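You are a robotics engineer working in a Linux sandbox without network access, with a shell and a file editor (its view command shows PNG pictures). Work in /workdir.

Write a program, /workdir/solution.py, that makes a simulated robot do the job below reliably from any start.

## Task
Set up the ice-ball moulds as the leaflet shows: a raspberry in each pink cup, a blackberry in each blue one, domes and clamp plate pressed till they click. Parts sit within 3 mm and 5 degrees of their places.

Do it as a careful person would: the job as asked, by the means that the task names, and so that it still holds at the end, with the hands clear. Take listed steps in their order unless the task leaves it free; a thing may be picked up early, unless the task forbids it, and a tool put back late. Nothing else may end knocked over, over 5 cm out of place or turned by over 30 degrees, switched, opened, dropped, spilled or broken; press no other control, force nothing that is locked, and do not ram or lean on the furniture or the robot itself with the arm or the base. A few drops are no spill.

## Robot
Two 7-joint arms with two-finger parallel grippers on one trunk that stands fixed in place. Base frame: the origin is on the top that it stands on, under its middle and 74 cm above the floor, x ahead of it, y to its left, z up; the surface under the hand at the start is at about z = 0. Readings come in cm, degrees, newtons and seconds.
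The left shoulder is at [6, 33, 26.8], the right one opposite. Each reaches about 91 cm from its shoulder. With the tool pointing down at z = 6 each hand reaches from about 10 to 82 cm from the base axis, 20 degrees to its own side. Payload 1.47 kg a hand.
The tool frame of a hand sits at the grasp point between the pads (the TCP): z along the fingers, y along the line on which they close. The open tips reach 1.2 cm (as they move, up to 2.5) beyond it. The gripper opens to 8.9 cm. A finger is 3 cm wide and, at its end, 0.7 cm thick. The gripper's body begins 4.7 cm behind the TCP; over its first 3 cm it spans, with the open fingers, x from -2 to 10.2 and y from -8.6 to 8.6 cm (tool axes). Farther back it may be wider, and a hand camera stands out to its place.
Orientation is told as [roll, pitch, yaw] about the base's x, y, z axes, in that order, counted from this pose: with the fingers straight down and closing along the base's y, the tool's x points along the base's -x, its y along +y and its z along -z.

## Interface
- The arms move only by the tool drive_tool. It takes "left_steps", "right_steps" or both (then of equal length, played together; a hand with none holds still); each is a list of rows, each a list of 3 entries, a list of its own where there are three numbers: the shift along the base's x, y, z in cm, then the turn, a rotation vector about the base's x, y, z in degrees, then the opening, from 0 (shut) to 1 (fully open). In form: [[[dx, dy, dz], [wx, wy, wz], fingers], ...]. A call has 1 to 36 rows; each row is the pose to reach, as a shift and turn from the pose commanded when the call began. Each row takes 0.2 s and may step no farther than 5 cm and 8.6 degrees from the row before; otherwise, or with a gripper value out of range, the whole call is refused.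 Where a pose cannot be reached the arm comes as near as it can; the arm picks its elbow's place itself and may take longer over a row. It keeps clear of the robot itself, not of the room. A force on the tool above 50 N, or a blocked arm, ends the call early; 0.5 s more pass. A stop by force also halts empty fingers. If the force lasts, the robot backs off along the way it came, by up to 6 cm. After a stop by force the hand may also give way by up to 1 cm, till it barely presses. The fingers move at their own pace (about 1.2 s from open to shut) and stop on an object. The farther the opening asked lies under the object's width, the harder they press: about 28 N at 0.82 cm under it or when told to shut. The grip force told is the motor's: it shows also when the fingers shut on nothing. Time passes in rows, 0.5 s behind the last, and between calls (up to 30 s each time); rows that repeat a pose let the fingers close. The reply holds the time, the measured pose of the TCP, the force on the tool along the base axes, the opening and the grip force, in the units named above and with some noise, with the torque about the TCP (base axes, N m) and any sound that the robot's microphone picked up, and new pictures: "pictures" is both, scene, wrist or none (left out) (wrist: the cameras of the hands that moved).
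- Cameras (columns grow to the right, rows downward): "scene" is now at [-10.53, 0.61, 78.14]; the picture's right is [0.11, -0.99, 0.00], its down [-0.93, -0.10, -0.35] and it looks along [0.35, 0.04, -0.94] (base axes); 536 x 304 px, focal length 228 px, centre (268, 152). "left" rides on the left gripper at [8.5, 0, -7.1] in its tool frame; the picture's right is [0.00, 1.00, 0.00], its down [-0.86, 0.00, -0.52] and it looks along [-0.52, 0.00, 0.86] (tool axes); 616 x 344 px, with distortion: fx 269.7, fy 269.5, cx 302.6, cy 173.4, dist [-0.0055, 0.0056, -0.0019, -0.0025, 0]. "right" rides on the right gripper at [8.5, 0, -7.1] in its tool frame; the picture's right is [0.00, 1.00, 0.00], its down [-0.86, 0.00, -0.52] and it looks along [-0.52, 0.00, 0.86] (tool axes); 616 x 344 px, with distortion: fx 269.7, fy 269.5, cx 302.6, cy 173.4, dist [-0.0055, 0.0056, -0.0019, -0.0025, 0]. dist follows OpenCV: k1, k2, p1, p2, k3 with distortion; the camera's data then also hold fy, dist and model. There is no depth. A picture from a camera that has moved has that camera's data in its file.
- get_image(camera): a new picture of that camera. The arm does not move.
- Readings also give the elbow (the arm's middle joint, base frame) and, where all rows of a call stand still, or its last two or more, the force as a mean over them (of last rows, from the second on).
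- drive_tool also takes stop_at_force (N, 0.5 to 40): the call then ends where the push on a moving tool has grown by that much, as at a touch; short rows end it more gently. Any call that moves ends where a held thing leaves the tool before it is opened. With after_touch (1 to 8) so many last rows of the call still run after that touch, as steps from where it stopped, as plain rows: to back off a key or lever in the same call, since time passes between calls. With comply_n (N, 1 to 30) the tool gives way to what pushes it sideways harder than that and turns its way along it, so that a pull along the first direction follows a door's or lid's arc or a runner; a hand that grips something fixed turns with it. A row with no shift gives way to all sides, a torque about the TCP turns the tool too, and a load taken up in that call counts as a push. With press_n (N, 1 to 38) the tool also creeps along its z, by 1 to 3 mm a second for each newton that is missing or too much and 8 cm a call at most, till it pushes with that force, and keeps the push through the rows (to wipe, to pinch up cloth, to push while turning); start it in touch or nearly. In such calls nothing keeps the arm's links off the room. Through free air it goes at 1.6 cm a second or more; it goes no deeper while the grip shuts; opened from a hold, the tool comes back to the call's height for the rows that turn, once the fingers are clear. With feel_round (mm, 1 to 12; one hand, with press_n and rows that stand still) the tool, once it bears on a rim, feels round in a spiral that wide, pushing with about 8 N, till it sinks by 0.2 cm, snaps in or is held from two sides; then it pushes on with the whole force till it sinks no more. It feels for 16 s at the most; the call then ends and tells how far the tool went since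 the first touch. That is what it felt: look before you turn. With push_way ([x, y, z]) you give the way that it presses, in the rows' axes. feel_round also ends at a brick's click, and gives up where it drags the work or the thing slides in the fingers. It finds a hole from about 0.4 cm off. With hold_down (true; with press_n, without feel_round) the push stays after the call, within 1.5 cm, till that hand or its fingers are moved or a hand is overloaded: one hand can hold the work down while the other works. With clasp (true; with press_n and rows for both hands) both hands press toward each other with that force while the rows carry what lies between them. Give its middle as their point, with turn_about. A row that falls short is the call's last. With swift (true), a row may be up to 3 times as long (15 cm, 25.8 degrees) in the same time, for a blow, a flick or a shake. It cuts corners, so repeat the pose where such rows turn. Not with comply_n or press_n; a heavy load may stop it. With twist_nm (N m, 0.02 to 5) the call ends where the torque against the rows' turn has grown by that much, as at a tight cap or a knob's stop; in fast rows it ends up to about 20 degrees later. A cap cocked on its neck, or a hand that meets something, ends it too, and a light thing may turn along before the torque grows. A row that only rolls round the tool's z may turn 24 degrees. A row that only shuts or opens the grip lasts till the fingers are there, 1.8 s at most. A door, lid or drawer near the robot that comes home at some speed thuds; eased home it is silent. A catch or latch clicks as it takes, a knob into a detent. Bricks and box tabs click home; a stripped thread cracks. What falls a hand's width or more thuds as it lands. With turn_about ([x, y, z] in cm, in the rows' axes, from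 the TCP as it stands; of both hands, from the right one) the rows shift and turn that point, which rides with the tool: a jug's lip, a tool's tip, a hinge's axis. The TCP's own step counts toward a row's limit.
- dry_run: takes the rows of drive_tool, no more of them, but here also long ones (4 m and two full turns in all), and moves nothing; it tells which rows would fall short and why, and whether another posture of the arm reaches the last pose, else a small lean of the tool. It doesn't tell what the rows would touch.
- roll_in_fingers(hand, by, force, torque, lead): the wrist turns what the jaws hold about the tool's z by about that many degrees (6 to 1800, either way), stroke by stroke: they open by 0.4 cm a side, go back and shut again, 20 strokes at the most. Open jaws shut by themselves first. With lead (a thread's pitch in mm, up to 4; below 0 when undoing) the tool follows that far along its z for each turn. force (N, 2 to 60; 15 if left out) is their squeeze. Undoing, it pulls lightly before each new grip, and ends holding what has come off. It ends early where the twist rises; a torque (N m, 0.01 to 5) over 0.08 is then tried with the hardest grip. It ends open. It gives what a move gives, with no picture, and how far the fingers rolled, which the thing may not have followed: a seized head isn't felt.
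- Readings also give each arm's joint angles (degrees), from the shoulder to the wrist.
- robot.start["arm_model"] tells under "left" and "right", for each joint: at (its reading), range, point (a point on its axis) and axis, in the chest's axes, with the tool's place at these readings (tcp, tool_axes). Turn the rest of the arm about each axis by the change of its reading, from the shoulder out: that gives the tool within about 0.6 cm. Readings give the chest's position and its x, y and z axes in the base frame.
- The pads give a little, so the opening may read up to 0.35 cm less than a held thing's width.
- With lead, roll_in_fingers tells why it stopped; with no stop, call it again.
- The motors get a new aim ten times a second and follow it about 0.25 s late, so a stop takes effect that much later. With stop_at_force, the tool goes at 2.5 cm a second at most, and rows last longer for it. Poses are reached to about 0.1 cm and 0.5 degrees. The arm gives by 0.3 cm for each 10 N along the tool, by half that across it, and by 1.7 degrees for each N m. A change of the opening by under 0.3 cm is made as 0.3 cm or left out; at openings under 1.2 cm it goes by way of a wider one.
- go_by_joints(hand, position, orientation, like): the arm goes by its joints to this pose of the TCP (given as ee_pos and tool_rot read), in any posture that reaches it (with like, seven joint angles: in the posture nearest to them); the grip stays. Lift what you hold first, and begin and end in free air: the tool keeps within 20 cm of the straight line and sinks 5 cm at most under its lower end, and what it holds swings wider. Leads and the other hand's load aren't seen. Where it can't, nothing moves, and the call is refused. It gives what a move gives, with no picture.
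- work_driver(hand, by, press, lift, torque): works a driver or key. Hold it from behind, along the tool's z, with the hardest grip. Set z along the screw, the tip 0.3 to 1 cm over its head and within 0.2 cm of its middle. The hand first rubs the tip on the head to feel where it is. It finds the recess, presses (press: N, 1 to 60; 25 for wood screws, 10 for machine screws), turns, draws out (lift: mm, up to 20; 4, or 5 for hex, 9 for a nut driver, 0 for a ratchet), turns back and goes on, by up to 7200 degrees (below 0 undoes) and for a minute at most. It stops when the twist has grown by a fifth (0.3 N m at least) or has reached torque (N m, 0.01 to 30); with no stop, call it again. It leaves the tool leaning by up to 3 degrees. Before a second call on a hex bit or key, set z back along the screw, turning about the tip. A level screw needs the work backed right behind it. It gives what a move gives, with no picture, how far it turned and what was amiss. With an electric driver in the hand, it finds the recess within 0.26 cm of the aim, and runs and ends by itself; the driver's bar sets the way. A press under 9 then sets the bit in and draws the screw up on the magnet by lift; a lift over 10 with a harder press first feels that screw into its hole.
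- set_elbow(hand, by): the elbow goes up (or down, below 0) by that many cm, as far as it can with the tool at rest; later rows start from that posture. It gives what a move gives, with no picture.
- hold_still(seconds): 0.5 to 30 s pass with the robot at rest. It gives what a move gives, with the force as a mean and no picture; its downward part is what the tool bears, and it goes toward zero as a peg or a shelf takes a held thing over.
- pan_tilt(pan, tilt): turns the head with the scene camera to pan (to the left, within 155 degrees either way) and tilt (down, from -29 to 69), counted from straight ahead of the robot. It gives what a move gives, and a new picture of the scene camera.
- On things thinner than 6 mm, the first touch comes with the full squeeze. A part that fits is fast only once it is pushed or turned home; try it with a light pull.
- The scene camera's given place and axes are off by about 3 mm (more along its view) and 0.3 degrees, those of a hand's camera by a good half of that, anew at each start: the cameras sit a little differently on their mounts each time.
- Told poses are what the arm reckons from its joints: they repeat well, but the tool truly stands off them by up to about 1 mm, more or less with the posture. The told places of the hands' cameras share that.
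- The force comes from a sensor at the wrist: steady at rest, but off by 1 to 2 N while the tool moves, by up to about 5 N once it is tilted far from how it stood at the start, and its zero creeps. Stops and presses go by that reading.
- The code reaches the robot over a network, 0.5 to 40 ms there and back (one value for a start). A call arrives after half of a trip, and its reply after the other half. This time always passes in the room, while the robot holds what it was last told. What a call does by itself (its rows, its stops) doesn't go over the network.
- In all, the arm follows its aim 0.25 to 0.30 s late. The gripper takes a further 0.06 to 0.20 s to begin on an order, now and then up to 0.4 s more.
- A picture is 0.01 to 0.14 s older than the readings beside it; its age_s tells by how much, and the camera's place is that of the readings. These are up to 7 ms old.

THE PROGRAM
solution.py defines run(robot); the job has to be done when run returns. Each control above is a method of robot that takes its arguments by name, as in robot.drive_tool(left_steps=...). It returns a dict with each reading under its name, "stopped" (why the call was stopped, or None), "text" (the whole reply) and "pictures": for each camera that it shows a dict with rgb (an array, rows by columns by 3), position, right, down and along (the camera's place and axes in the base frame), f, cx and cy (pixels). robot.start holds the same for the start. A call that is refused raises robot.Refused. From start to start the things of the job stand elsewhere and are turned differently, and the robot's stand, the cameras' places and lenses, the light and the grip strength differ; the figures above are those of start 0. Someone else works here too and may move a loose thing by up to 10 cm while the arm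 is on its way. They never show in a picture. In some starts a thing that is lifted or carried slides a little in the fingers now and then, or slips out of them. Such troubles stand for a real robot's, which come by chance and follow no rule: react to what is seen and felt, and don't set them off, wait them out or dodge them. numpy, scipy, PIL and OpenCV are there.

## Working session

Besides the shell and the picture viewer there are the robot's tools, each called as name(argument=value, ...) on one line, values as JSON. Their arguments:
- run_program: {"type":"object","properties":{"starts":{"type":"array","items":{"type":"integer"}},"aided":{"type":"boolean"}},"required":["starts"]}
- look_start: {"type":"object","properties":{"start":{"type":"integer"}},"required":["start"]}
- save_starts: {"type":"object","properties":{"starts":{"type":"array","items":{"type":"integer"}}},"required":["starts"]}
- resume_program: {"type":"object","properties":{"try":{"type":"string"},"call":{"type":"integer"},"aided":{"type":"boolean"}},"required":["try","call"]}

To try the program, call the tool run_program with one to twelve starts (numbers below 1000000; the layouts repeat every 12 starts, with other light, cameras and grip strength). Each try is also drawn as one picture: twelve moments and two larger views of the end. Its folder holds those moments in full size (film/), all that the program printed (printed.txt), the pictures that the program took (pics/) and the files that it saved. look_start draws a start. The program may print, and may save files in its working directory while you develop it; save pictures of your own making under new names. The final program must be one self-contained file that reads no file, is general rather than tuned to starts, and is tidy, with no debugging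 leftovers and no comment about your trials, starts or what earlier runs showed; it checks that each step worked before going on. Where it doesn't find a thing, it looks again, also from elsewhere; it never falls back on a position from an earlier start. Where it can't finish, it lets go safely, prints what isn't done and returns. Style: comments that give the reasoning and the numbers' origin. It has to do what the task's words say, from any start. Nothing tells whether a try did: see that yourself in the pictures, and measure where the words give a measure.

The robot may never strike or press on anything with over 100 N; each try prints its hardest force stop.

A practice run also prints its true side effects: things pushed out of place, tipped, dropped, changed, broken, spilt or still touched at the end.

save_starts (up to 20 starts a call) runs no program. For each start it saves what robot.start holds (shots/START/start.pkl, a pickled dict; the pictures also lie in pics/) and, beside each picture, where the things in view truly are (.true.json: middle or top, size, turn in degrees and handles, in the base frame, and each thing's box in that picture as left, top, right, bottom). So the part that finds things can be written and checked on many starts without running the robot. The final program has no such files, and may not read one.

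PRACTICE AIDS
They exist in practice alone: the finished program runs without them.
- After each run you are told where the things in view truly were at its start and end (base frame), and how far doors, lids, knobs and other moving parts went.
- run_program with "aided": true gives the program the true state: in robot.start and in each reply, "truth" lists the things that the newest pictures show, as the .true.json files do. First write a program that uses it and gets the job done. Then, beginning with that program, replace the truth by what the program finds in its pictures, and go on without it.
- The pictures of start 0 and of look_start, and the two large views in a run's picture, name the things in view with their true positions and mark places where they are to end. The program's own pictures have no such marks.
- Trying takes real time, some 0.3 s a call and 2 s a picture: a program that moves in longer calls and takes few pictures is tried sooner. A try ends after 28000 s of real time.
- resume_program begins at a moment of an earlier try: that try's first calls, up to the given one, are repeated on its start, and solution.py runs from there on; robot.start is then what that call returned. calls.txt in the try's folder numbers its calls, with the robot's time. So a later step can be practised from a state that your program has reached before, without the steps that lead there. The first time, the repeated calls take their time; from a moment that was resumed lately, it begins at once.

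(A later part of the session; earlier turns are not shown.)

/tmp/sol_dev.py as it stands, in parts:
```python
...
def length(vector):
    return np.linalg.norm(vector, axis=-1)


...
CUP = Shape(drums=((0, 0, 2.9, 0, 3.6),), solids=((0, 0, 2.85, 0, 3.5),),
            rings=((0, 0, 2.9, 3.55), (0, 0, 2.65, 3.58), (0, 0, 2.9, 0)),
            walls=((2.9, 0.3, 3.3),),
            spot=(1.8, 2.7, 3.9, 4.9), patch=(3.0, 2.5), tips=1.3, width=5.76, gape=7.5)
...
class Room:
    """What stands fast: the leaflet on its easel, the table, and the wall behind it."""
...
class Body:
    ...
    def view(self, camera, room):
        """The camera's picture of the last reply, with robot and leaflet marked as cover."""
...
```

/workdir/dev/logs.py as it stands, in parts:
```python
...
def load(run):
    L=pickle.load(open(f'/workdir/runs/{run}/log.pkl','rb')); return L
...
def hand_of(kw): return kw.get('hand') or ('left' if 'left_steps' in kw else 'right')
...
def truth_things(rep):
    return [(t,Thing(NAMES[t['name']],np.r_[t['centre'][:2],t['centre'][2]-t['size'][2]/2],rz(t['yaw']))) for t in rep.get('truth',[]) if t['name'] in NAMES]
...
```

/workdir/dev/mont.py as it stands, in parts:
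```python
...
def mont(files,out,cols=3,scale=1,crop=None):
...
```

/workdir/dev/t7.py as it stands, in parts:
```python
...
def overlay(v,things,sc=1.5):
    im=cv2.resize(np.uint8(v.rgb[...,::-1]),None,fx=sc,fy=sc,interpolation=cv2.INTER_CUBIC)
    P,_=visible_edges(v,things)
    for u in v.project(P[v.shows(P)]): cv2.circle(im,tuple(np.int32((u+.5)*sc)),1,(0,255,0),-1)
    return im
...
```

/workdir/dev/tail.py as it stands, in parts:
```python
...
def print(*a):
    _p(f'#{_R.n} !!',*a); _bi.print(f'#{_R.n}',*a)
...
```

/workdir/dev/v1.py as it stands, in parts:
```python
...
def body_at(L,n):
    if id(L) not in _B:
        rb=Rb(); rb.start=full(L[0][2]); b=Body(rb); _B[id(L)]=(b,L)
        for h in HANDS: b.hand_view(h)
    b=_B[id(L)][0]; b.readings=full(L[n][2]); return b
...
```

run_program(starts=[24,25,26,27,28,29,30,31,32,33,34,35], aided=true)

```text
start 24: the program ran to its end; ended at 643 s after 373 calls; force stops 0; side effects: none; picture: runs/034_start24/film.png
truly, at the start (base frame, cm): white mould tray middle [19.7, 9.5, 3.5], turned -84.0 degrees; pink mould cup middle [1.9, 20.1, 1.8], turned -62.0 degrees; pink mould cup middle [20.9, 28.3, 1.8], turned 10.0 degrees; large blackberry middle [29.0, 47.2, 1.6], turned 32.0 degrees; blue mould cup middle [36.2, 32.5, 1.8], turned -79.0 degrees; large blackberry middle [27.1, 52.0, 1.6], turned 82.0 degrees; frosted dome middle [15.3, -6.0, 2.3], turned -106.0 degrees; frosted dome middle [0.9, -9.8, 2.3], turned -123.0 degrees; frosted dome middle [27.1, -12.2, 2.3], turned 45.0 degrees; frosted dome middle [40.0, -11.6, 2.3], turned -178.0 degrees; teal clamp plate middle [32.7, -28.3, 1.7], turned -114.0 degrees; leaflet middle [54.6, 17.9, 13.3], turned -92.0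 degrees; square berry dish middle [25.6, 48.7, 0.5], turned -68.0 degrees
truly, at the end (base frame, cm): white mould tray middle [19.7, 9.5, 3.5], turned -87.0 degrees; pink mould cup middle [15.3, 13.7, 2.2], turned -44.0 degrees; large raspberry middle [24.3, 5.4, 2.3], turned -122.0 degrees; pink mould cup middle [24.3, 5.4, 2.2], turned -62.0 degrees; large raspberry middle [15.3, 13.7, 2.1], turned 115.0 degrees; blue mould cup middle [15.6, 5.1, 2.2], turned 147.0 degrees; large blackberry middle [23.9, 13.9, 2.3], turned 57.0 degrees; blue mould cup middle [23.8, 13.9, 2.2], turned 168.0 degrees; large blackberry middle [15.8, 5.0, 2.2], turned -74.0 degrees; frosted dome middle [23.8, 13.9, 5.6], turned -13.0 degrees; frosted dome middle [15.6, 5.1, 5.6], turned 150.0 degrees; frosted dome middle [24.3, 5.4, 5.6], turned 48.0 degrees; frosted dome middle [15.3, 13.7, 5.6], turned -145.0 degrees; teal clamp plate middle [19.7, 9.5, 7.7], turned 3.0 degrees; walnut sleeve middle [23.1, -75.5, 2.1], turned -90.0 degrees; walnut sleeve middle [17.1, -75.5, 2.1], turned -90.0 degrees
#282 dome: the tray is not to be seen under the hand
#373 END t=643 cpu 36

start 25: the program ran to its end; ended at 609 s after 363 calls; force stops 0; side effects: none; picture: runs/034_start25/film.png
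truly, at the start (base frame, cm): white mould tray middle [34.5, -10.1, 3.5], turned 141.0 degrees; pink mould cup middle [20.8, 6.4, 1.8], turned 28.0 degrees; pink mould cup middle [15.1, -25.6, 1.8], turned 107.0 degrees; blue mould cup middle [-3.4, -18.0, 1.8], turned -45.0 degrees; blue mould cup middle [12.2, -4.8, 1.8], turned 19.0 degrees; frosted dome middle [34.4, -33.3, 2.3], turned 81.0 degrees; frosted dome middle [44.6, -30.2, 2.3], turned -57.0 degrees; frosted dome middle [48.1, -18.4, 2.3], turned -84.0 degrees; frosted dome middle [40.4, -50.3, 2.3], turned -4.0 degrees; teal clamp plate middle [58.2, -43.8, 1.7], turned 14.0 degrees; leaflet middle [50.2, 6.0, 13.3], turned -48.0 degrees
truly, at the end (base frame, cm): white mould tray middle [34.6, -10.1, 3.5], turned 141.0 degrees; pink mould cup middle [40.7, -9.3, 2.2], turned -40.0 degrees; pink mould cup middle [28.6, -10.8, 2.2], turned 143.0 degrees; large raspberry middle [40.6, -9.3, 2.3], turned 121.0 degrees; blue mould cup middle [35.4, -16.1, 2.2], turned -158.0 degrees; blue mould cup middle [33.9, -4.0, 2.2], turned 101.0 degrees; frosted dome middle [35.4, -16.1, 5.6], turned 58.0 degrees; frosted dome middle [33.9, -4.0, 5.6], turned -5.0 degrees; frosted dome middle [40.7, -9.3, 5.6], turned -63.0 degrees; frosted dome middle [28.6, -10.8, 5.6], turned 138.0 degrees; teal clamp plate middle [34.6, -10.1, 7.7], turned 51.0 degrees
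#363 END t=609 cpu 34

start 26: the program ran to its end; ended at 671 s after 418 calls; force stops 0; side effects: none; picture: runs/034_start26/film.png
truly, at the start (base frame, cm): white mould tray middle [23.9, 5.4, 3.5], turned -96.0 degrees; pink mould cup middle [17.5, 21.4, 1.8], turned 161.0 degrees; pink mould cup middle [36.4, 30.9, 1.8], turned -80.0 degrees; large raspberry middle [31.6, 40.6, 1.6], turned -18.0 degrees; large blackberry middle [36.4, 42.5, 1.6], turned 32.0 degrees; blue mould cup middle [42.3, 17.8, 1.8], turned -123.0 degrees; large blackberry middle [34.5, 47.3, 1.6], turned 82.0 degrees; frosted dome middle [27.7, -8.9, 2.3], turned -86.0 degrees; frosted dome middle [29.6, -23.5, 2.3], turned 72.0 degrees; frosted dome middle [40.6, -20.1, 2.3], turned -94.0 degrees; frosted dome middle [38.9, -4.0, 2.3], turned -178.0 degrees; teal clamp plate middle [34.3, -39.7, 1.7], turned 116.0 degrees; leaflet middle [61.8, 14.8, 13.3], turned -102.0 degrees; square berry dish middle [33.0, 43.9, 0.5], turned -68.0 degrees
truly, at the end (base frame, cm): white mould tray middle [23.9, 5.4, 3.5], turned -96.0 degrees; pink mould cup middle [20.2, 10.2, 2.2], turned -59.0 degrees; large raspberry middle [20.2, 10.2, 2.1], turned -61.0 degrees; pink mould cup middle [27.8, 0.8, 2.2], turned -130.0 degrees; large raspberry middle [27.9, 0.8, 2.3], turned -58.0 degrees; blue mould cup middle [19.3, 1.6, 2.2], turned 168.0 degrees; large blackberry middle [28.7, 9.3, 2.3], turned -43.0 degrees; blue mould cup middle [28.7, 9.3, 2.2], turned -24.0 degrees; large blackberry middle [19.3, 1.6, 2.3], turned 102.0 degrees; frosted dome middle [20.2, 10.2, 5.6], turned -77.0 degrees; frosted dome middle [19.3, 1.6, 5.6], turned 52.0 degrees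; frosted dome middle [28.7, 9.3, 5.6], turned -55.0 degrees; frosted dome middle [27.8, 0.8, 5.6], turned 160.0 degrees; teal clamp plate middle [23.9, 5.4, 7.7], turned 175.0 degrees
#189 raspberry: the right arm was stopped on its way: stopped (right hand): the held thing left the tool; the commanded pose is now the measured one
#233 raspberry: the raspberry is not in the fingers
#418 END t=671 cpu 37

start 27: the program ran to its end; ended at 573 s after 334 calls; force stops 0; side effects: none; picture: runs/034_start27/film.png
truly, at the start (base frame, cm): white mould tray middle [35.2, -18.2, 3.5], turned -47.0 degrees; pink mould cup middle [18.0, -10.7, 1.8], turned 40.0 degrees; large raspberry middle [5.8, 13.6, 1.6], turned -12.0 degrees; pink mould cup middle [10.6, -5.1, 1.8], turned -141.0 degrees; large raspberry middle [10.8, 12.5, 1.6], turned 38.0 degrees; blue mould cup middle [15.9, -26.4, 1.8], turned 48.0 degrees; large blackberry middle [11.9, 17.6, 1.6], turned 88.0 degrees; blue mould cup middle [23.3, 3.1, 1.8], turned -129.0 degrees; large blackberry middle [6.9, 18.7, 1.6], turned 138.0 degrees; frosted dome middle [64.4, -30.9, 2.3], turned 125.0 degrees; frosted dome middle [28.4, -32.3, 2.3], turned -53.0 degrees; frosted dome middle [48.0, -31.6, 2.3], turned 158.0 degrees; frosted dome middle [60.8, -49.3, 2.3], turned -49.0 degrees; teal clamp plate middle [45.5, -62.9, 1.7], turned -90.0 degrees; leaflet middle [60.9, -1.7, 13.3], turned -52.0 degrees
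truly, at the end (base frame, cm): white mould tray middle [35.2, -18.2, 3.5], turned -48.0 degrees; pink mould cup middle [41.3, -18.4, 2.2], turned -56.0 degrees; large raspberry middle [29.4, -17.9, 2.2], turned 59.0 degrees; pink mould cup middle [29.2, -17.8, 2.2], turned 102.0 degrees; large raspberry middle [41.2, -18.4, 2.3], turned -9.0 degrees; blue mould cup middle [35.0, -24.3, 2.2], turned 0.0 degrees; large blackberry middle [35.6, -12.0, 2.3], turned -3.0 degrees; blue mould cup middle [35.6, -12.0, 2.2], turned -101.0 degrees; large blackberry middle [35.1, -24.3, 2.3], turned -84.0 degrees; frosted dome middle [29.2, -17.8, 5.6], turned -132.0 degrees; frosted dome middle [35.0, -24.3, 5.6], turned -41.0 degrees; frosted dome middle [41.3, -18.4, 5.6], turned -174.0 degrees; frosted dome middle [35.6, -12.0, 5.6], turned -7.0 degrees; teal clamp plate middle [35.2, -18.2, 7.7], turned -48.0 degrees
#334 END t=573 cpu 35

start 28: the program ran to its end; ended at 628 s after 359 calls; force stops 0; side effects: none; picture: runs/034_start28/film.png
truly, at the start (base frame, cm): white mould tray middle [29.0, 16.1, 3.5], turned 91.0 degrees; pink mould cup middle [39.6, 47.8, 1.8], turned -86.0 degrees; large raspberry middle [23.5, 53.8, 1.6], turned -86.0 degrees; pink mould cup middle [28.2, 66.0, 1.8], turned -92.0 degrees; large raspberry middle [23.9, 48.6, 1.6], turned -36.0 degrees; blue mould cup middle [11.7, 46.5, 1.8], turned 89.0 degrees; large blackberry middle [29.1, 49.0, 1.6], turned 14.0 degrees; blue mould cup middle [34.4, 31.1, 1.8], turned -92.0 degrees; large blackberry middle [28.7, 54.2, 1.6], turned 64.0 degrees; frosted dome middle [12.6, -20.8, 2.3], turned 73.0 degrees; frosted dome middle [23.8, -2.2, 2.3],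 turned -101.0 degrees; frosted dome middle [21.8, -17.8, 2.3], turned 46.0 degrees; frosted dome middle [41.8, -1.8, 2.3], turned 3.0 degrees; teal clamp plate middle [36.4, -24.1, 1.7], turned -114.0 degrees; leaflet middle [58.4, 27.7, 13.3], turned -98.0 degrees; square berry dish middle [26.3, 51.4, 0.5], turned -86.0 degrees
truly, at the end (base frame, cm): white mould tray middle [29.0, 16.1, 3.5], turned 91.0 degrees; pink mould cup middle [24.7, 20.2, 2.2], turned 18.0 degrees; pink mould cup middle [33.5, 11.9, 2.2], turned 165.0 degrees; large raspberry middle [33.5, 11.9, 2.3], turned -64.0 degrees; blue mould cup middle [25.0, 11.7, 2.2], turned 14.0 degrees; large blackberry middle [33.4, 20.3, 2.2], turned 5.0 degrees; blue mould cup middle [33.2, 20.7, 2.2], turned -88.0 degrees; frosted dome middle [25.0, 11.7, 5.6], turned -45.0 degrees; frosted dome middle [33.2, 20.7, 5.6], turned -58.0 degrees; frosted dome middle [24.7, 20.2, 5.6], turned -42.0 degrees; frosted dome middle [33.5, 11.9, 5.6], turned 4.0 degrees; teal clamp plate middle [29.0, 16.1, 7.7], turned 3.0 degrees; walnut sleeve middle [22.1, -70.5, 2.1], turned -90.0 degrees; walnut sleeve middle [28.1, -70.5, 2.1], turned -90.0 degrees
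#332 clamp plate: the clamp plate is not between the fingers
#359 END t=628 cpu 36

start 29: the program ran to its end; ended at 649 s after 382 calls; force stops 0; side effects: none; picture: runs/034_start29/film.png
truly, at the start (base frame, cm): white mould tray middle [29.7, -16.6, 3.5], turned -45.0 degrees; pink mould cup middle [14.8, -25.2, 1.8], turned 5.0 degrees; large raspberry middle [7.1, 14.1, 1.6], turned -44.0 degrees; pink mould cup middle [2.6, -12.0, 1.8], turned -49.0 degrees; large raspberry middle [10.8, 10.4, 1.6], turned 6.0 degrees; blue mould cup middle [12.0, -6.5, 1.8], turned 52.0 degrees; large blackberry middle [14.5, 14.1, 1.6], turned 56.0 degrees; blue mould cup middle [23.8, -2.9, 1.8], turned -52.0 degrees; large blackberry middle [10.8, 17.8, 1.6], turned 106.0 degrees; frosted dome middle [35.7, -31.9, 2.3], turned -115.0 degrees; frosted dome middle [48.1, -32.3, 2.3], turned 147.0 degrees; frosted dome middle [53.5, -25.4, 2.3], turned 34.0 degrees; teal clamp plate middle [52.7, -54.7, 1.7], turned -80.0 degrees; leaflet middle [52.5, 5.0, 13.3], turned -36.0 degrees
truly, at the end (base frame, cm): white mould tray middle [29.8, -16.5, 3.5], turned -45.0 degrees; pink mould cup middle [23.8, -16.5, 2.2], turned 36.0 degrees; large raspberry middle [35.9, -16.6, 2.3], turned 122.0 degrees; pink mould cup middle [35.9, -16.6, 2.2], turned 56.0 degrees; large raspberry middle [23.8, -16.5, 2.3], turned -6.0 degrees; blue mould cup middle [29.9, -22.5, 2.2], turned 7.0 degrees; large blackberry middle [30.0, -22.5, 2.3], turned -18.0 degrees; blue mould cup middle [29.9, -10.5, 2.2], turned 61.0 degrees; large blackberry middle [29.9, -10.4, 2.3], turned -73.0 degrees; frosted dome middle [35.9, -16.6, 5.6], turned -129.0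 degrees; frosted dome middle [29.9, -22.5, 5.6], turned 165.0 degrees; frosted dome middle [23.8, -16.5, 5.6], turned -111.0 degrees; frosted dome middle [29.9, -10.5, 5.6], turned 64.0 degrees; teal clamp plate middle [29.8, -16.5, 7.7], turned -45.0 degrees
#46 blue cup: the blue cup is not in the fingers
#61 blue cup: the tray is not to be seen under the hand
#382 END t=649 cpu 45

start 30: the program ran to its end; ended at 675 s after 383 calls; force stops 0; side effects: none; picture: runs/034_start30/film.png
truly, at the start (base frame, cm): white mould tray middle [35.3, 14.4, 3.5], turned -39.0 degrees; pink mould cup middle [24.0, 31.7, 1.8], turned 105.0 degrees; large raspberry middle [53.6, 55.0, 1.6], turned -155.0 degrees; pink mould cup middle [54.3, 32.0, 1.8], turned -63.0 degrees; large raspberry middle [48.9, 52.7, 1.6], turned -105.0 degrees; blue mould cup middle [47.4, 25.3, 1.8], turned 67.0 degrees; large blackberry middle [51.1, 48.0, 1.6], turned -55.0 degrees; blue mould cup middle [31.7, 38.6, 1.8], turned -74.0 degrees; large blackberry middle [55.8, 50.3, 1.6], turned -5.0 degrees; frosted dome middle [14.5, -4.8, 2.3], turned 53.0 degrees; frosted dome middle [12.6, 22.4, 2.3], turned 156.0 degrees; frosted dome middle [1.5, 13.8, 2.3], turned -21.0 degrees; frosted dome middle [21.6, 2.4, 2.3], turned 110.0 degrees; teal clamp plate middle [5.4, -13.7, 1.7], turned -54.0 degrees; leaflet middle [60.9, 4.8, 13.3], turned -124.0 degrees; square berry dish middle [52.4, 51.5, 0.5], turned -155.0 degrees
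truly, at the end (base frame, cm): white mould tray middle [35.4, 14.5, 3.5], turned -39.0 degrees; pink mould cup middle [34.7, 20.7, 2.2], turned -159.0 degrees; pink mould cup middle [36.2, 8.5, 2.2], turned -78.0 degrees; large raspberry middle [36.1, 8.5, 2.3], turned -130.0 degrees; blue mould cup middle [41.5, 15.3, 2.2], turned 131.0 degrees; large blackberry middle [41.3, 15.4, 2.2], turned -86.0 degrees; blue mould cup middle [29.4, 13.9, 2.2], turned 39.0 degrees; frosted dome middle [41.5, 15.3, 5.6], turned 110.0 degrees; frosted dome middle [29.4, 13.9, 5.6], turned 133.0 degrees; frosted dome middle [34.7, 20.7, 5.6], turned -64.0 degrees; frosted dome middle [36.2, 8.5, 5.6], turned 131.0 degrees; teal clamp plate middle [35.4, 14.5, 7.7], turned -39.0 degrees
#26 pink cup: the pink cup is not between the fingers
#31 pink cup: the pink cup is not where it was seen
#383 END t=674 cpu 42

start 31: the program ran to its end; ended at 591 s after 350 calls; force stops 0; side effects: none; picture: runs/034_start31/film.png
truly, at the start (base frame, cm): white mould tray middle [29.0, -7.6, 3.5], turned 79.0 degrees; pink mould cup middle [18.8, 36.1, 1.8], turned -120.0 degrees; large raspberry middle [24.0, 24.1, 1.6], turned -90.0 degrees; pink mould cup middle [11.2, -11.0, 1.8], turned -77.0 degrees; blue mould cup middle [49.3, 8.8, 1.8], turned -68.0 degrees; blue mould cup middle [3.4, 20.4, 1.8], turned -121.0 degrees; large blackberry middle [29.2, 24.1, 1.6], turned 60.0 degrees; frosted dome middle [25.7, -24.6, 2.3], turned 120.0 degrees; frosted dome middle [35.6, -23.8, 2.3], turned 171.0 degrees; frosted dome middle [36.2, -51.8, 2.3], turned -36.0 degrees; teal clamp plate middle [17.5, -56.3, 1.7], turned 130.0 degrees; leaflet middle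 [59.1, -24.1, 13.3], turned -69.0 degrees; square berry dish middle [26.6, 21.5, 0.5], turned -90.0 degrees
truly, at the end (base frame, cm): white mould tray middle [29.0, -7.6, 3.5], turned 79.0 degrees; pink mould cup middle [25.6, -2.4, 2.2], turned 18.0 degrees; large raspberry middle [32.4, -12.5, 2.3], turned 138.0 degrees; pink mould cup middle [32.4, -12.6, 2.2], turned -104.0 degrees; large raspberry middle [25.8, -2.1, 2.2], turned -19.0 degrees; blue mould cup middle [34.0, -4.1, 2.2], turned -72.0 degrees; large blackberry middle [24.0, -11.0, 2.3], turned 58.0 degrees; blue mould cup middle [24.0, -11.0, 2.2], turned -73.0 degrees; large blackberry middle [33.7, -4.1, 2.2], turned 97.0 degrees; frosted dome middle [25.6, -2.4, 5.6], turned 153.0 degrees; frosted dome middle [24.0, -11.0, 5.6], turned -147.0 degrees; frosted dome middle [34.0, -4.1, 5.6], turned -156.0 degrees; frosted dome middle [32.4, -12.6, 5.6], turned -3.0 degrees; teal clamp plate middle [29.0, -7.6, 7.7], turned -101.0 degrees
#350 END t=591 cpu 37

start 32: the program ran to its end; ended at 583 s after 340 calls; force stops 0; side effects: none; picture: runs/034_start32/film.png
truly, at the start (base frame, cm): white mould tray middle [37.2, 15.3, 3.5], turned -49.0 degrees; pink mould cup middle [31.1, 54.4, 1.8], turned 160.0 degrees; large raspberry middle [55.2, 49.6, 1.6], turned -135.0 degrees; pink mould cup middle [28.9, 33.7, 1.8], turned 108.0 degrees; large raspberry middle [51.5, 45.9, 1.6], turned -85.0 degrees; blue mould cup middle [62.0, 36.4, 1.8], turned -100.0 degrees; large blackberry middle [55.2, 42.2, 1.6], turned -35.0 degrees; blue mould cup middle [43.8, 34.7, 1.8], turned 10.0 degrees; large blackberry middle [58.9, 45.9, 1.6], turned 15.0 degrees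; frosted dome middle [17.5, 5.8, 2.3], turned -114.0 degrees; frosted dome middle [11.2, 15.4, 2.3], turned 59.0 degrees; frosted dome middle [25.5, -3.6, 2.3], turned -30.0 degrees; frosted dome middle [23.3, 26.2, 2.3], turned 146.0 degrees; teal clamp plate middle [10.3, -15.0, 1.7], turned -79.0 degrees; leaflet middle [54.5, 0.4, 13.3], turned -132.0 degrees; square berry dish middle [55.2, 45.9, 0.5], turned -135.0 degrees
truly, at the end (base frame, cm): white mould tray middle [37.2, 15.3, 3.5], turned -50.0 degrees; pink mould cup middle [36.8, 9.3, 2.2], turned 19.0 degrees; pink mould cup middle [37.7, 21.5, 2.2], turned -166.0 degrees; large raspberry middle [36.9, 9.4, 2.3], turned -118.0 degrees; blue mould cup middle [31.2, 15.9, 2.2], turned 120.0 degrees; large blackberry middle [43.3, 14.9, 2.1], turned 125.0 degrees; blue mould cup middle [43.3, 14.9, 2.2], turned 28.0 degrees; frosted dome middle [43.3, 14.9, 5.6], turned -74.0 degrees; frosted dome middle [31.2, 15.9, 5.6], turned 70.0 degrees; frosted dome middle [36.8, 9.3, 5.6], turned -5.0 degrees; frosted dome middle [37.7, 21.5, 5.6], turned 158.0 degrees; teal clamp plate middle [37.2, 15.3, 7.7], turned -49.0 degrees
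#156 blackberry: the blackberry is not to be seen in its place
#340 END t=583 cpu 37

start 33: the program ran to its end; ended at 685 s after 402 calls; force stops 0; side effects: none; picture: runs/034_start33/film.png
truly, at the start (base frame, cm): white mould tray middle [24.6, -9.6, 3.5], turned -52.0 degrees; pink mould cup middle [9.4, 15.5, 1.8], turned -77.0 degrees; large raspberry middle [-7.1, 12.8, 1.6], turned -45.0 degrees; pink mould cup middle [11.9, 3.0, 1.8], turned 21.0 degrees; blue mould cup middle [-9.5, 26.5, 1.8], turned 36.0 degrees; frosted dome middle [13.8, -23.1, 2.3], turned 134.0 degrees; frosted dome middle [39.5, -32.2, 2.3], turned 122.0 degrees; frosted dome middle [41.2, -48.3, 2.3], turned 105.0 degrees; frosted dome middle [33.6, -23.0, 2.3], turned -73.0 degrees; teal clamp plate middle [64.6, -35.2, 1.7], turned 11.0 degrees; leaflet middle [52.3, 2.4, 13.3], turned -36.0 degrees
truly, at the end (base frame, cm): white mould tray middle [24.7, -9.6, 3.5], turned -52.0 degrees; pink mould cup middle [18.7, -8.7, 2.2], turned 43.0 degrees; large raspberry middle [30.7, -10.3, 2.3], turned 128.0 degrees; pink mould cup middle [30.7, -10.3, 2.2], turned -46.0 degrees; large raspberry middle [18.8, -8.7, 2.3], turned 43.0 degrees; blue mould cup middle [24.0, -15.7, 2.2], turned -112.0 degrees; large blackberry middle [23.9, -15.7, 2.3], turned 28.0 degrees; blue mould cup middle [25.5, -3.5, 2.2], turned -47.0 degrees; large blackberry middle [25.5, -3.6, 2.3], turned 15.0 degrees; frosted dome middle [24.0, -15.7, 5.6], turned 100.0 degrees; frosted dome middle [30.7, -10.3, 5.6], turned 159.0 degrees; frosted dome middle [25.5, -3.5, 5.6], turned -172.0 degrees; frosted dome middle [18.7, -8.7, 5.6], turned 9.0 degrees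; teal clamp plate middle [24.7, -9.6, 7.7], turned 38.0 degrees
#344 dome: the dome is not between the fingers
#349 dome: the dome is not where it was seen
#402 END t=686 cpu 43

start 34: the program ran to its end; ended at 614 s after 362 calls; force stops 0; side effects: none; picture: runs/034_start34/film.png
truly, at the start (base frame, cm): white mould tray middle [32.2, -14.8, 3.5], turned 88.0 degrees; pink mould cup middle [29.0, 1.0, 1.8], turned 139.0 degrees; large raspberry middle [23.5, 27.3, 1.6], turned -89.0 degrees; pink mould cup middle [17.6, 4.9, 1.8], turned -122.0 degrees; large raspberry middle [23.6, 22.1, 1.6], turned -39.0 degrees; blue mould cup middle [43.1, 17.0, 1.8], turned -92.0 degrees; large blackberry middle [28.8, 22.3, 1.6], turned 11.0 degrees; blue mould cup middle [13.0, 16.0, 1.8], turned -164.0 degrees; large blackberry middle [28.7, 27.5, 1.6], turned 61.0 degrees; frosted dome middle [15.7, -21.4, 2.3], turned 19.0 degrees; frosted dome middle [44.4, -31.6, 2.3], turned 3.0 degrees; frosted dome middle [26.2, -29.7, 2.3], turned -59.0 degrees; leaflet middle [62.6, -18.8, 13.3], turned -101.0 degrees; square berry dish middle [26.2, 24.8, 0.5], turned -89.0 degrees
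truly, at the end (base frame, cm): white mould tray middle [32.2, -14.9, 3.5], turned 88.0 degrees; pink mould cup middle [36.4, -19.3, 2.2], turned 153.0 degrees; large raspberry middle [28.1, -10.3, 2.3], turned 30.0 degrees; pink mould cup middle [28.1, -10.4, 2.2], turned 72.0 degrees; large raspberry middle [36.0, -19.1, 2.2], turned -149.0 degrees; blue mould cup middle [36.7, -10.6, 2.2], turned -78.0 degrees; large blackberry middle [36.7, -10.6, 2.3], turned 17.0 degrees; blue mould cup middle [27.8, -19.1, 2.2], turned 150.0 degrees; large blackberry middle [27.9, -19.1, 2.3], turned -28.0 degrees; frosted dome middle [27.8, -19.1, 5.6], turned -72.0 degrees; frosted dome middle [36.7, -10.6, 5.6], turned 17.0 degrees; frosted dome middle [28.1, -10.4, 5.6], turned -30.0 degrees; frosted dome middle [36.4, -19.3, 5.6], turned -46.0 degrees; teal clamp plate middle [32.2, -14.9, 7.7], turned 88.0 degrees
#362 END t=614 cpu 40

start 35: the program ran to its end; ended at 637 s after 388 calls; force stops 0; side effects: none; picture: runs/034_start35/film.png
truly, at the start (base frame, cm): white mould tray middle [42.5, 17.9, 3.5], turned 131.0 degrees; pink mould cup middle [36.4, 38.7, 1.8], turned -127.0 degrees; large raspberry middle [59.9, 48.6, 1.6], turned -158.0 degrees; pink mould cup middle [39.5, 62.0, 1.8], turned 30.0 degrees; large raspberry middle [55.1, 46.7, 1.6], turned -108.0 degrees; blue mould cup middle [57.5, 25.8, 1.8], turned 31.0 degrees; large blackberry middle [57.1, 41.9, 1.6], turned -58.0 degrees; blue mould cup middle [41.5, 51.1, 1.8], turned -151.0 degrees; large blackberry middle [61.9, 43.8, 1.6], turned -8.0 degrees; frosted dome middle [26.7, 23.5, 2.3], turned 54.0 degrees; frosted dome middle [15.7, 18.1, 2.3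], turned -139.0 degrees; frosted dome middle [27.6, 6.5, 2.3], turned -105.0 degrees; frosted dome middle [20.8, -8.8, 2.3], turned -97.0 degrees; teal clamp plate middle [1.0, -16.5, 1.7], turned -52.0 degrees; leaflet middle [57.3, -2.4, 13.3], turned -143.0 degrees; square berry dish middle [58.5, 45.3, 0.5], turned -158.0 degrees
truly, at the end (base frame, cm): white mould tray middle [42.6, 18.0, 3.5], turned 131.0 degrees; pink mould cup middle [43.1, 24.1, 2.2], turned -56.0 degrees; pink mould cup middle [42.2, 12.0, 2.2], turned -109.0 degrees; large raspberry middle [42.1, 11.7, 2.2], turned -143.0 degrees; blue mould cup middle [36.5, 18.5, 2.2], turned 25.0 degrees; large blackberry middle [48.6, 17.6, 2.3], turned -123.0 degrees; blue mould cup middle [48.7, 17.5, 2.2], turned 175.0 degrees; frosted dome middle [43.1, 24.1, 5.6], turned 36.0 degrees; frosted dome middle [36.5, 18.5, 5.6], turned -54.0 degrees; frosted dome middle [42.2, 12.0, 5.6], turned -108.0 degrees; frosted dome middle [48.7, 17.5, 5.6], turned -22.0 degrees; teal clamp plate middle [42.6, 18.0, 7.7], turned 40.0 degrees
#72 blue cup: the hand was stopped on its way down to the blue cup
#77 blue cup: the blue cup is not where it was seen
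#90 blue cup: the tray is not to be seen under the hand
#388 END t=637 cpu 41
```

```bash
cd /workdir
python3 dev/q2.py 034; grep -h FEEL runs/034_*/detail.txt | cut -c1-220
```

```text
tilt -15 n 2 toppled 2 off 1 touch [] mincol 0.65
    24 248 blac [0.6 0.6] 5.2 0 -> [0.4 0.2] 3.0 75 col 0.65 F 0.06
    33 230 rasp [0.  0.6] 5.1 0 -> [0.2 0.2] 3.1 25 col 0.96 F 0.0
tilt 0 n 2 toppled 2 off 2 touch [0.55, 0.55] mincol 0.99
    31 196 rasp [0.1 0. ] 5.2 0 -> [-0.4  0. ] 2.2 64 col 0.99 T 0.55
    32 187 rasp [-0.1  0.1] 5.2 0 -> [-0.4  0.2] 2.2 64 col 1.00 T 0.55
tilt 15 n 10 toppled 9 off 6 touch [] mincol 0.00
    25 249 blac [-0.   0.6] 5.2 0 -> [-0.1  0.5] 3.1 41 col 0.56 F -0.02
    26 235 rasp [-7.3 -2.6] 1.0 94 -> [-7.4 -2.6] 1.0 94 col 0.00 F 0.07
    26 262 rasp [-0.5  0.6] 4.6 94 -> [-0.4  0.3] 3.0 115 col 1.00 F -0.04
    27 129 rasp [0.1 0.3] 5.2 0 -> [-0.1  0. ] 3.0 18 col 1.00 F 0.0
    27 187 rasp [0.1 0.2] 5.1 0 -> [0.5 0.4] 2.9 72 col 1.00 F -0.06
    30 180 blac [-0.5 -0. ] 5.2 0 -> [-0.3 -0.3] 3.0 65 col 0.53 F -0.02
    31 168 blac [ 0.1 -0. ] 5.1 0 -> [ 0.3 -0.2] 2.2 80 col 0.70 F 0.01
    32 156 blac [-0.5 -0.7] 5.2 0 -> [-0.2 -0.2] 3.0 85 col 0.20 F 0.05
    32 158 blac [-0.2 -0.2] 3.0 85 -> [-0.2 -0.2] 3.0 85 col 0.31 F 0.05
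tilt 30 n 16 toppled 1 off 1 touch [] mincol 0.38
    34 140 rasp [0. 0.] 5.2 0 -> [0.4 0.1] 2.2 64 col 1.00 F 0.01
tilt 45 n 20 toppled 5 off 2 touch [] mincol 0.62
    24 214 rasp [0.1 0.1] 5.3 0 -> [ 0.1 -0. ] 2.1 92 col 1.00 F -0.09
    28 168 blac [ 0.1 -0.2] 5.1 0 -> [0.2 0.3] 2.2 64 col 0.62 F 0.03
    34 242 blac [0. 0.] 5.2 0 -> [-0.1 -0. ] 2.4 16 col 0.71 F -0.01
    35 141 rasp [0.1 0.2] 5.1 1 -> [0.1 0.4] 2.2 64 col 1.00 F -0.06
    35 263 blac [ 0.  -0.3] 5.2 1 -> [-0.  -0.2] 2.4 19 col 0.89 F -0.03
tilt 55 n 1 toppled 1 off 1 touch [] mincol 0.00
    26 198 rasp [-35.2  -8.3] 1.6 0 -> [-6.4 -4.4] 1.0 94 col 0.00 F 0.07
   #49 drive 8 [23.55, 13.73, 4.05] F [3.7, 5.9, 5.3] w 5.8 FEEL [0.02, -0.57, -0.14]
   #70 drive 8 [24.68, 20.2, 4.12] F [-0.9, -1.1, 2.7] w 5.8 stopped=stopped in row 3 (left hand): it sank and bears again, or is held from two sides FEEL [-0.1, -0.13, -0.86]
   #280 drive 8 [33.35, 20.83, 9.16] F [-0.9, -1.4, -0.5] w 2.11 stopped=stopped in row 3 (left hand): it sank and bears again, or is held from two sides heard=snap FEEL [0.06, 0.28, -0.02]
   #34 drive 8 [35.53, -16.44, 4.04] F [-0.2, -0.2, 0.9] w 5.79 stopped=stopped in row 3 (left hand): it sank and bears again, or is held from two sides FEEL [-0.09, 0.2, -0.94]
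   #293 drive 8 [41.52, 15.21, 8.73] F [-4.4, 1.3, 8.0] w 2.16 FEEL [0.12, 0.09, -0.01]
```

```bash
cd /workdir && cat > dev/q3.py <<'EOF'
exec(open('dev/logs.py').read().split("if __name__=='__main__' and len")[0])
import glob
for run in sorted(g for a in sys.argv[1:] for g in glob.glob(f'runs/{a}_*')):
    L=load(run[5:]); last=None
    for n,(nm,kw,r) in enumerate(L):
        if isinstance(r,str) or not r.get('pictures') or not r.get('truth'): continue
        tray=[t for t in r['truth'] if 'tray' in t['name']]
        if not tray: continue
        odd=[(t['name'][:6],t['centre'][2],t['tilt']) for t in r['truth'] if ('cup' in t['name'] and 2.3<t['centre'][2]<3.5 or 'dome' in t['name'] and 5.75<t['centre'][2]<6.6 ) and length((np.array(t['centre'])-tray[0]['centre'])[:2])<8]
        if bool(odd)!=bool(last): print(run[-2:],n,odd or 'ok',end=' | ')
        last=odd
    print()
EOF
python3 dev/q3.py 034; python3 dev/logs.py 034_start27 show 122 129 | cut -c1-170
```

```text
24 248 [('blue m', 3.1, 23)] | 24 348 ok | 
25 249 [('blue m', 3.1, 22)] | 25 328 ok | 
26 262 [('pink m', 3.1, 22)] | 26 366 ok | 
27 129 [('pink m', 3.0, 18)] | 27 273 ok | 


30 180 [('blue m', 3.0, 21)] | 30 299 ok | 

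32 156 [('blue m', 3.1, 23)] | 32 264 ok | 
33 230 [('pink m', 3.0, 21)] | 33 329 ok | 


122 drive r t219.9 rows 11 d[-0.05 -0.01 -5.26] ask 2.11 {'stop_at_force': 4.0} -> [40.96, -18.5, 7.37] F [0.1, -0.2, -0.3] w 2.13 0.5  
123 drive r t220.6 rows 1 d[0. 0. 0.] ask 2.11 {'pictures': 'wrist'} -> [40.97, -18.49, 7.38] F [0.1, -0.4, -0.3] w 2.13 0.8  
124 drive r t221.5 rows 1 d[ 0.08  0.01 -0.01] ask 2.11 {'stop_at_force': 4.0} -> [41.1, -18.46, 7.4] F [0.2, -0.2, -0.3] w 2.13 1.1  
125 drive r t224.6 rows 13 d[-0.05 -0.02 -1.83] ask 2.11 {'stop_at_force': 4.0} -> [41.05, -18.48, 5.57] F [0.4, -0.4, 0.0] w 2.13 0.6  
126 drive r t225.8 rows 3 d[0. 0. 0.] ask 2.48 {} -> [41.04, -18.48, 5.55] F [0.2, -0.1, -0.6] w 2.47 0.1  
127 drive r t227.3 rows 5 d[0.08 0.02 7.08] ask 2.48 {} -> [41.1, -18.5, 12.61] F [0.0, -0.3, -1.0] w 2.47 0.0  
128 drive r t229.0 rows 1 d[0. 0. 0.] ask 8.88 {} -> [41.12, -18.5, 12.59] F [-0.1, -0.3, -0.3] w 8.89 0.1  
129 drive r t229.8 rows 1 d[0. 0. 0.] ask 8.88 {'pictures': 'wrist'} -> [41.13, -18.5, 12.59] F [0.0, -0.4, -0.4] w 8.89 0.0  
```

```bash
cd /workdir
python3 dev/logs.py 034_start26 show 180 193 | cut -c1-175;  python3 dev/logs.py 034_start26 show 222 233 | cut -c1-175; awk '/^#189 !!/,/^#233 !!/' runs/034_start26/detail.txt | cut -c1-150 | grep -v "fit tray"
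```

```text
180 drive r t311.4 rows 4 d[0. 0. 0.] ask 2.11 {} -> [29.46, 44.07, 3.68] F [0.9, 4.9, 0.0] w 2.18 0.0  
181 drive r t312.5 rows 2 d[0. 0. 0.] ask 2.70 {} -> [29.44, 44.18, 3.72] F [1.1, 4.8, -0.1] w 2.65 0.2  
182 drive r t314.0 rows 4 d[0. 0. 0.] ask 2.06 {} -> [29.44, 44.17, 3.71] F [1.2, 4.7, -0.3] w 2.11 0.3  
183 drive r t315.2 rows 2 d[0. 0. 0.] ask 2.70 {} -> [29.44, 44.17, 3.7] F [1.1, 4.8, -0.1] w 2.72 0.0  
184 drive r t316.7 rows 4 d[0. 0. 0.] ask 2.01 {} -> [29.44, 44.18, 3.7] F [1.1, 4.8, -0.1] w 2.07 2.0  
185 drive r t319.4 rows 11 d[ -3.47 -12.86   9.26] ask 2.01 {} -> [26.0, 31.2, 12.87] F [1.1, 4.6, 0.0] w 2.07 1.9  
186 go_by r t320.9  {} -> [28.14, 31.82, 14.1] F [0.9, 4.2, 0.3] w 2.07 2.5  
187 go_by r t321.7  {} -> [29.11, 31.66, 14.85] F [0.8, 3.9, 0.1] w 2.07 1.7  
188 go_by r t322.6  {} -> [29.94, 31.2, 15.55] F [0.7, 3.7, 0.0] w 2.07 1.9  
189 go_by r t324.3  {} -> [31.67, 25.96, 22.24] F [0.6, 2.1, 0.6] w 2.01 0.0 thud stopped (right hand): the held thing left the tool; the commanded pose
190 drive r t325.0 rows 1 d[0. 0. 0.] ask 2.01 {} -> [31.68, 25.95, 22.19] F [0.5, 2.0, 0.1] w 2.01 0.0  
191 drive r t325.7 rows 1 d[0. 0. 0.] ask 2.01 {} -> [31.68, 25.95, 22.19] F [0.4, 1.9, 0.1] w 2.01 0.1  
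192 drive r t326.5 rows 1 d[0. 0. 0.] ask 2.01 {} -> [31.68, 25.95, 22.19] F [0.4, 1.9, 0.0] w 2.01 0.0  
193 drive r t327.2 rows 1 d[0. 0. 0.] ask 2.01 {} -> [31.68, 25.95, 22.19] F [0.4, 1.9, 0.0] w 2.01 0.1  
222 drive r t364.6 rows 4 d[0. 0. 0.] ask 1.96 {} -> [26.21, 16.37, 3.88] F [0.8, 1.5, 2.9] w 1.97 0.7  
223 drive r t365.3 rows 1 d[0. 0. 0.] ask 1.96 {} -> [26.21, 16.36, 3.88] F [0.8, 1.4, 3.1] w 1.97 1.2  
224 drive r t366.0 rows 1 d[0. 0. 0.] ask 1.96 {} -> [26.21, 16.36, 3.88] F [0.8, 1.5, 3.0] w 1.97 0.9  
225 drive r t366.8 rows 1 d[0. 0. 0.] ask 1.96 {} -> [26.21, 16.36, 3.88] F [0.8, 1.4, 3.1] w 1.97 0.7  
226 drive r t368.7 rows 7 d[ 0.06 -2.41  9.23] ask 1.96 {} -> [26.24, 13.89, 13.02] F [0.8, 1.5, 0.2] w 1.9 0.1  
227 drive r t369.4 rows 1 d[0. 0. 0.] ask 1.96 {} -> [26.24, 13.94, 13.03] F [0.7, 1.5, 0.2] w 1.9 0.1  
228 drive r t370.2 rows 1 d[0. 0. 0.] ask 1.96 {} -> [26.24, 13.93, 13.02] F [0.7, 1.5, 0.2] w 1.9 0.0  
229 drive r t370.9 rows 1 d[0. 0. 0.] ask 1.96 {} -> [26.24, 13.93, 13.02] F [0.6, 1.6, 0.2] w 1.9 0.1  
230 drive r t371.6 rows 1 d[0. 0. 0.] ask 1.96 {} -> [26.24, 13.93, 13.02] F [0.5, 1.5, 0.2] w 1.9 0.1  
231 drive r t372.4 rows 1 d[0. 0. 0.] ask 1.96 {} -> [26.24, 13.93, 13.02] F [0.7, 1.6, 0.2] w 1.9 0.1  
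232 drive r t373.1 rows 1 d[0. 0. 0.] ask 1.96 {} -> [26.24, 13.93, 13.02] F [0.7, 1.5, 0.2] w 1.9 0.1  
233 drive r t373.8 rows 1 d[0. 0. 0.] ask 1.96 {} -> [26.24, 13.94, 13.02] F [0.6, 1.5, 0.2] w 1.9 0.1  
#189 !! raspberry: the right arm was stopped on its way: stopped (right hand): the held thing left the tool; the commanded pose is now the measured on
     #198 seated raspberry False shown 0.00 colour 0.00
  #198 choose right [26.3 16.6  0. ] score 0.93 cost 2.9 tilt 15 [ 62.   8.   3. 130.  12.  29. -35.] err [0.19 0.05 0.15] TILT 94
     #201 fit raspberry 0.92 s12 d[-0.01  0.03  0.  ] err [0.12 0.06 0.55] TILT 94
     #204 fit raspberry 0.75 s19 d[-0.08  0.15  0.  ] err [0.04 0.21 0.55] TILT 94
     #225 closed ask 1.96 1.97 0.7 True
#233 !! raspberry: the raspberry is not in the fingers
```

```bash
cd /workdir && f(){ awk -v n=$2 '{l[NR]=$0} $0 ~ "^#"n" !!" {for(i=NR-'$3';i<=NR;i++) print l[i]}' runs/034_start$1/detail.txt | cut -c1-150 | sed 's/stopped=stopped in //'; echo; }; f 24 282 5; f 29 61 5; f 35 90 5; f 35 72 5; f 28 332 4; f 30 26 4; f 33 344 4; cat dev/v1.py | head -30
```

```text
     #275 fit dome 0.54 s18 d[ 0.   -0.03  0.  ] err [-0.02 -0.07  0.  ]
     #276 closed ask 1.27 2.21 23.8 True
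     #279 fit tray 0.56 s11 d[-0.01 -0.1   0.  ] dyaw 0.4 err [ 0.   -0.18  0.05] yaw 0.4
     #279 inhand true-believed (tool) [ 0.01 -0.07  0.  ] tilt 0
     #282 fit tray 0.38 s12 d[-0.28 -0.3   0.  ] dyaw 3.3 err [-0.28 -0.48  0.05] yaw 3.8
#282 !! dome: the tray is not to be seen under the hand

     #55 closed ask 4.86 5.79 23.8 True
     #58 fit tray 0.57 s11 d[ 0.02 -0.04  0.  ] dyaw 0.1 err [ 0.07 -0.07  0.05] yaw 0.8
     #58 inhand true-believed (tool) [0.08 0.01 0.04] tilt 0
     #61 fit tray 0.38 s15 d[ 0.06 -0.01  0.  ] dyaw 0.7 err [ 0.12 -0.08  0.05] yaw 1.5
     #61 fit tray 0.39 s15 d[0.21 0.19 0.  ] dyaw 1.5 err [ 0.13 -0.08  0.05] yaw 1.5
#61 !! blue cup: the tray is not to be seen under the hand

     #83 fit blue cup 0.48 s20 d[0.03 0.03 0.  ] err [0.11 0.09 0.  ]
     #84 closed ask 4.86 5.79 22.9 True
     #87 fit tray 0.55 s11 d[0.25 0.09 0.  ] dyaw -1.3 err [0.23 0.08 0.05] yaw -1.4
     #87 inhand true-believed (tool) [0.12 0.04 0.03] tilt 0
     #90 fit tray 0.39 s15 d[-0.13 -0.19  0.  ] dyaw 1.1 err [ 0.1  -0.11  0.05] yaw -0.3
#90 !! blue cup: the tray is not to be seen under the hand

#67 t=124 === blue cup [ 4.3 -4.3  0.4]
  #67 choose left [57.9 25.5  0. ] score 0.80 cost 0.2 tilt 0 [  8.  17.   0. 113.  -0.  50.   8.] err [ 0.38 -0.31  0.  ]
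     #70 fit tray 0.65 s8 d[-0.1  -0.01  0.  ] dyaw 0.2 err [-0.12 -0.06  0.05] yaw -0.1
     #70 fit blue cup 0.84 s12 d[ 0.05 -0.    0.  ] err [-0.1  -0.04  0.  ]
   #72 drive  [57.38, 25.76, 5.37] F [0.1, 0.5, 0.7] w 7.49 row 17 (left hand): touch; the 
#72 !! blue cup: the hand was stopped on its way down to the blue cup

  #326 choose left [ 36.6 -24.3   0. ] score 0.83 cost 0.4 tilt 0 [62. 41. -0. 75.  0. 64. 39.] err [ 0.22 -0.21  0.  ] yaw 1.5
     #329 fit tray 0.71 s5 d[-0.19  0.54  0.  ] dyaw 0.1 err [-0.09  0.49  0.05] yaw 0.4
     #329 fit clamp plate 0.63 s12 d[ 0.16 -0.12  0.  ] dyaw -1.3 err [-0.09 -0.05  0.  ] yaw 0.2
     #332 fit clamp plate 0.25 s20 d[-0.03  0.1   0.  ] dyaw -0.0 
#332 !! clamp plate: the clamp plate is not between the fingers

  #18 route 3
     #23 fit tray 0.90 s7 d[-0.09 -0.04  0.  ] dyaw 0.4 err [0.02 0.06 0.05] yaw 0.7
     #23 fit pink cup 0.84 s13 d[ 0.11 -0.03  0.  ] err [0.01 0.06 0.  ]
     #26 fit pink cup 0.22 s20 d[-0.89  0.67  0.  ] 
#26 !! pink cup: the pink cup is not between the fingers

  #332 route 4
     #341 fit tray 0.70 s9 d[-0.01 -0.06  0.  ] dyaw 0.1 err [0.12 0.03 0.05] yaw -0.1
     #341 fit dome 0.98 s10 d[ 0.04 -0.19  0.  ] err [ 0.11 -0.13  0.  ]
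     #344 fit dome 0.25 s16 d[0.42 0.09 0.  ] 
#344 !! dome: the dome is not between the fingers

exec(open('dev/logs.py').read().split("if __name__=='__main__' and")[0])
import re
_B={}
def body_at(L,n):
    if id(L) not in _B:
        rb=Rb(); rb.start=full(L[0][2]); b=Body(rb); _B[id(L)]=(b,L)
        for h in HANDS: b.hand_view(h)
    b=_B[id(L)][0]; b.readings=full(L[n][2]); return b
def zoom(v,things,sc=3,half=(105,85),col=(0,255,0),gain=1.6):
    c=v.project(things[0].place+1.8*UP); x0,y0=np.int32(c-half)
    im=cv2.warpAffine(np.uint8(np.clip(255*(v.rgb[...,::-1]/255)**(1/gain),0,255)),np.float32([[sc,0,-sc*x0+(sc-1)/2],[0,sc,-sc*y0+(sc-1)/2]]),(2*half[0]*sc,2*half[1]*sc),flags=cv2.INTER_CUBIC)
    for th in things:
        P,_=visible_edges(v,[th])
        for u in v.project(P[v.shows(P)]): cv2.circle(im,tuple(np.int32((u-(x0,y0)+.5)*sc)),1,col,-1)
    return im
def true_near_tool(L,n,b,h,kind=None):
    T=[(t,th) for t,th in truth_things(L[n][2]) if th.kind!='tray' and (kind is None or kind in th.kind)]
    return min(T,key=lambda x:length(x[1].place-b.pose(h)[0]))
if __name__=='__main__' and len(sys.argv)>1:
    ims=[]
    for a in sys.argv[1:]:
        run,ns=a.split(':'); L=load(run)
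        for n in map(int,ns.split(',')):
            b=body_at(L,n); h=hand_of(L[n][1]); v=b.view(h,Room()); t,th=true_near_tool(L,n,b,h); print(t)
            ims.append(zoom(v,[th]))
    mont(ims,'view/a.png',3,0.85)
```

```bash
cd /workdir && cat > dev/q4.py <<'EOF'
exec(open('dev/v1.py').read().split("if __name__=='__main__' and len")[0])
ims=[]
for a in sys.argv[1:]:
    run,ns=a.split(':'); L=load(run)
    for n in map(int,ns.split(',')):
        b=body_at(L,n); h=hand_of(L[n][1]); v=b.view(h,Room())
        T=truth_things(L[n][2]); tr=[th for t,th in T if th.kind=='tray'][0]; tr.place[2]=0
        things=[tr]+[th for t,th in T if th.shape is CUP and abs(t['centre'][2]-2.2)<.1]
        im=overlay(v,things,1.0); cv2.putText(im,f'{run[-2:]}:{n}',(4,14),0,.5,(0,255,255),1); ims+=[np.uint8(v.rgb[...,::-1]),im]
mont(ims,'view/a.png',2,1)
EOF
python3 dev/q4.py 034_start24:282 034_start29:61 034_start35:90
```

```text
(no output)
```

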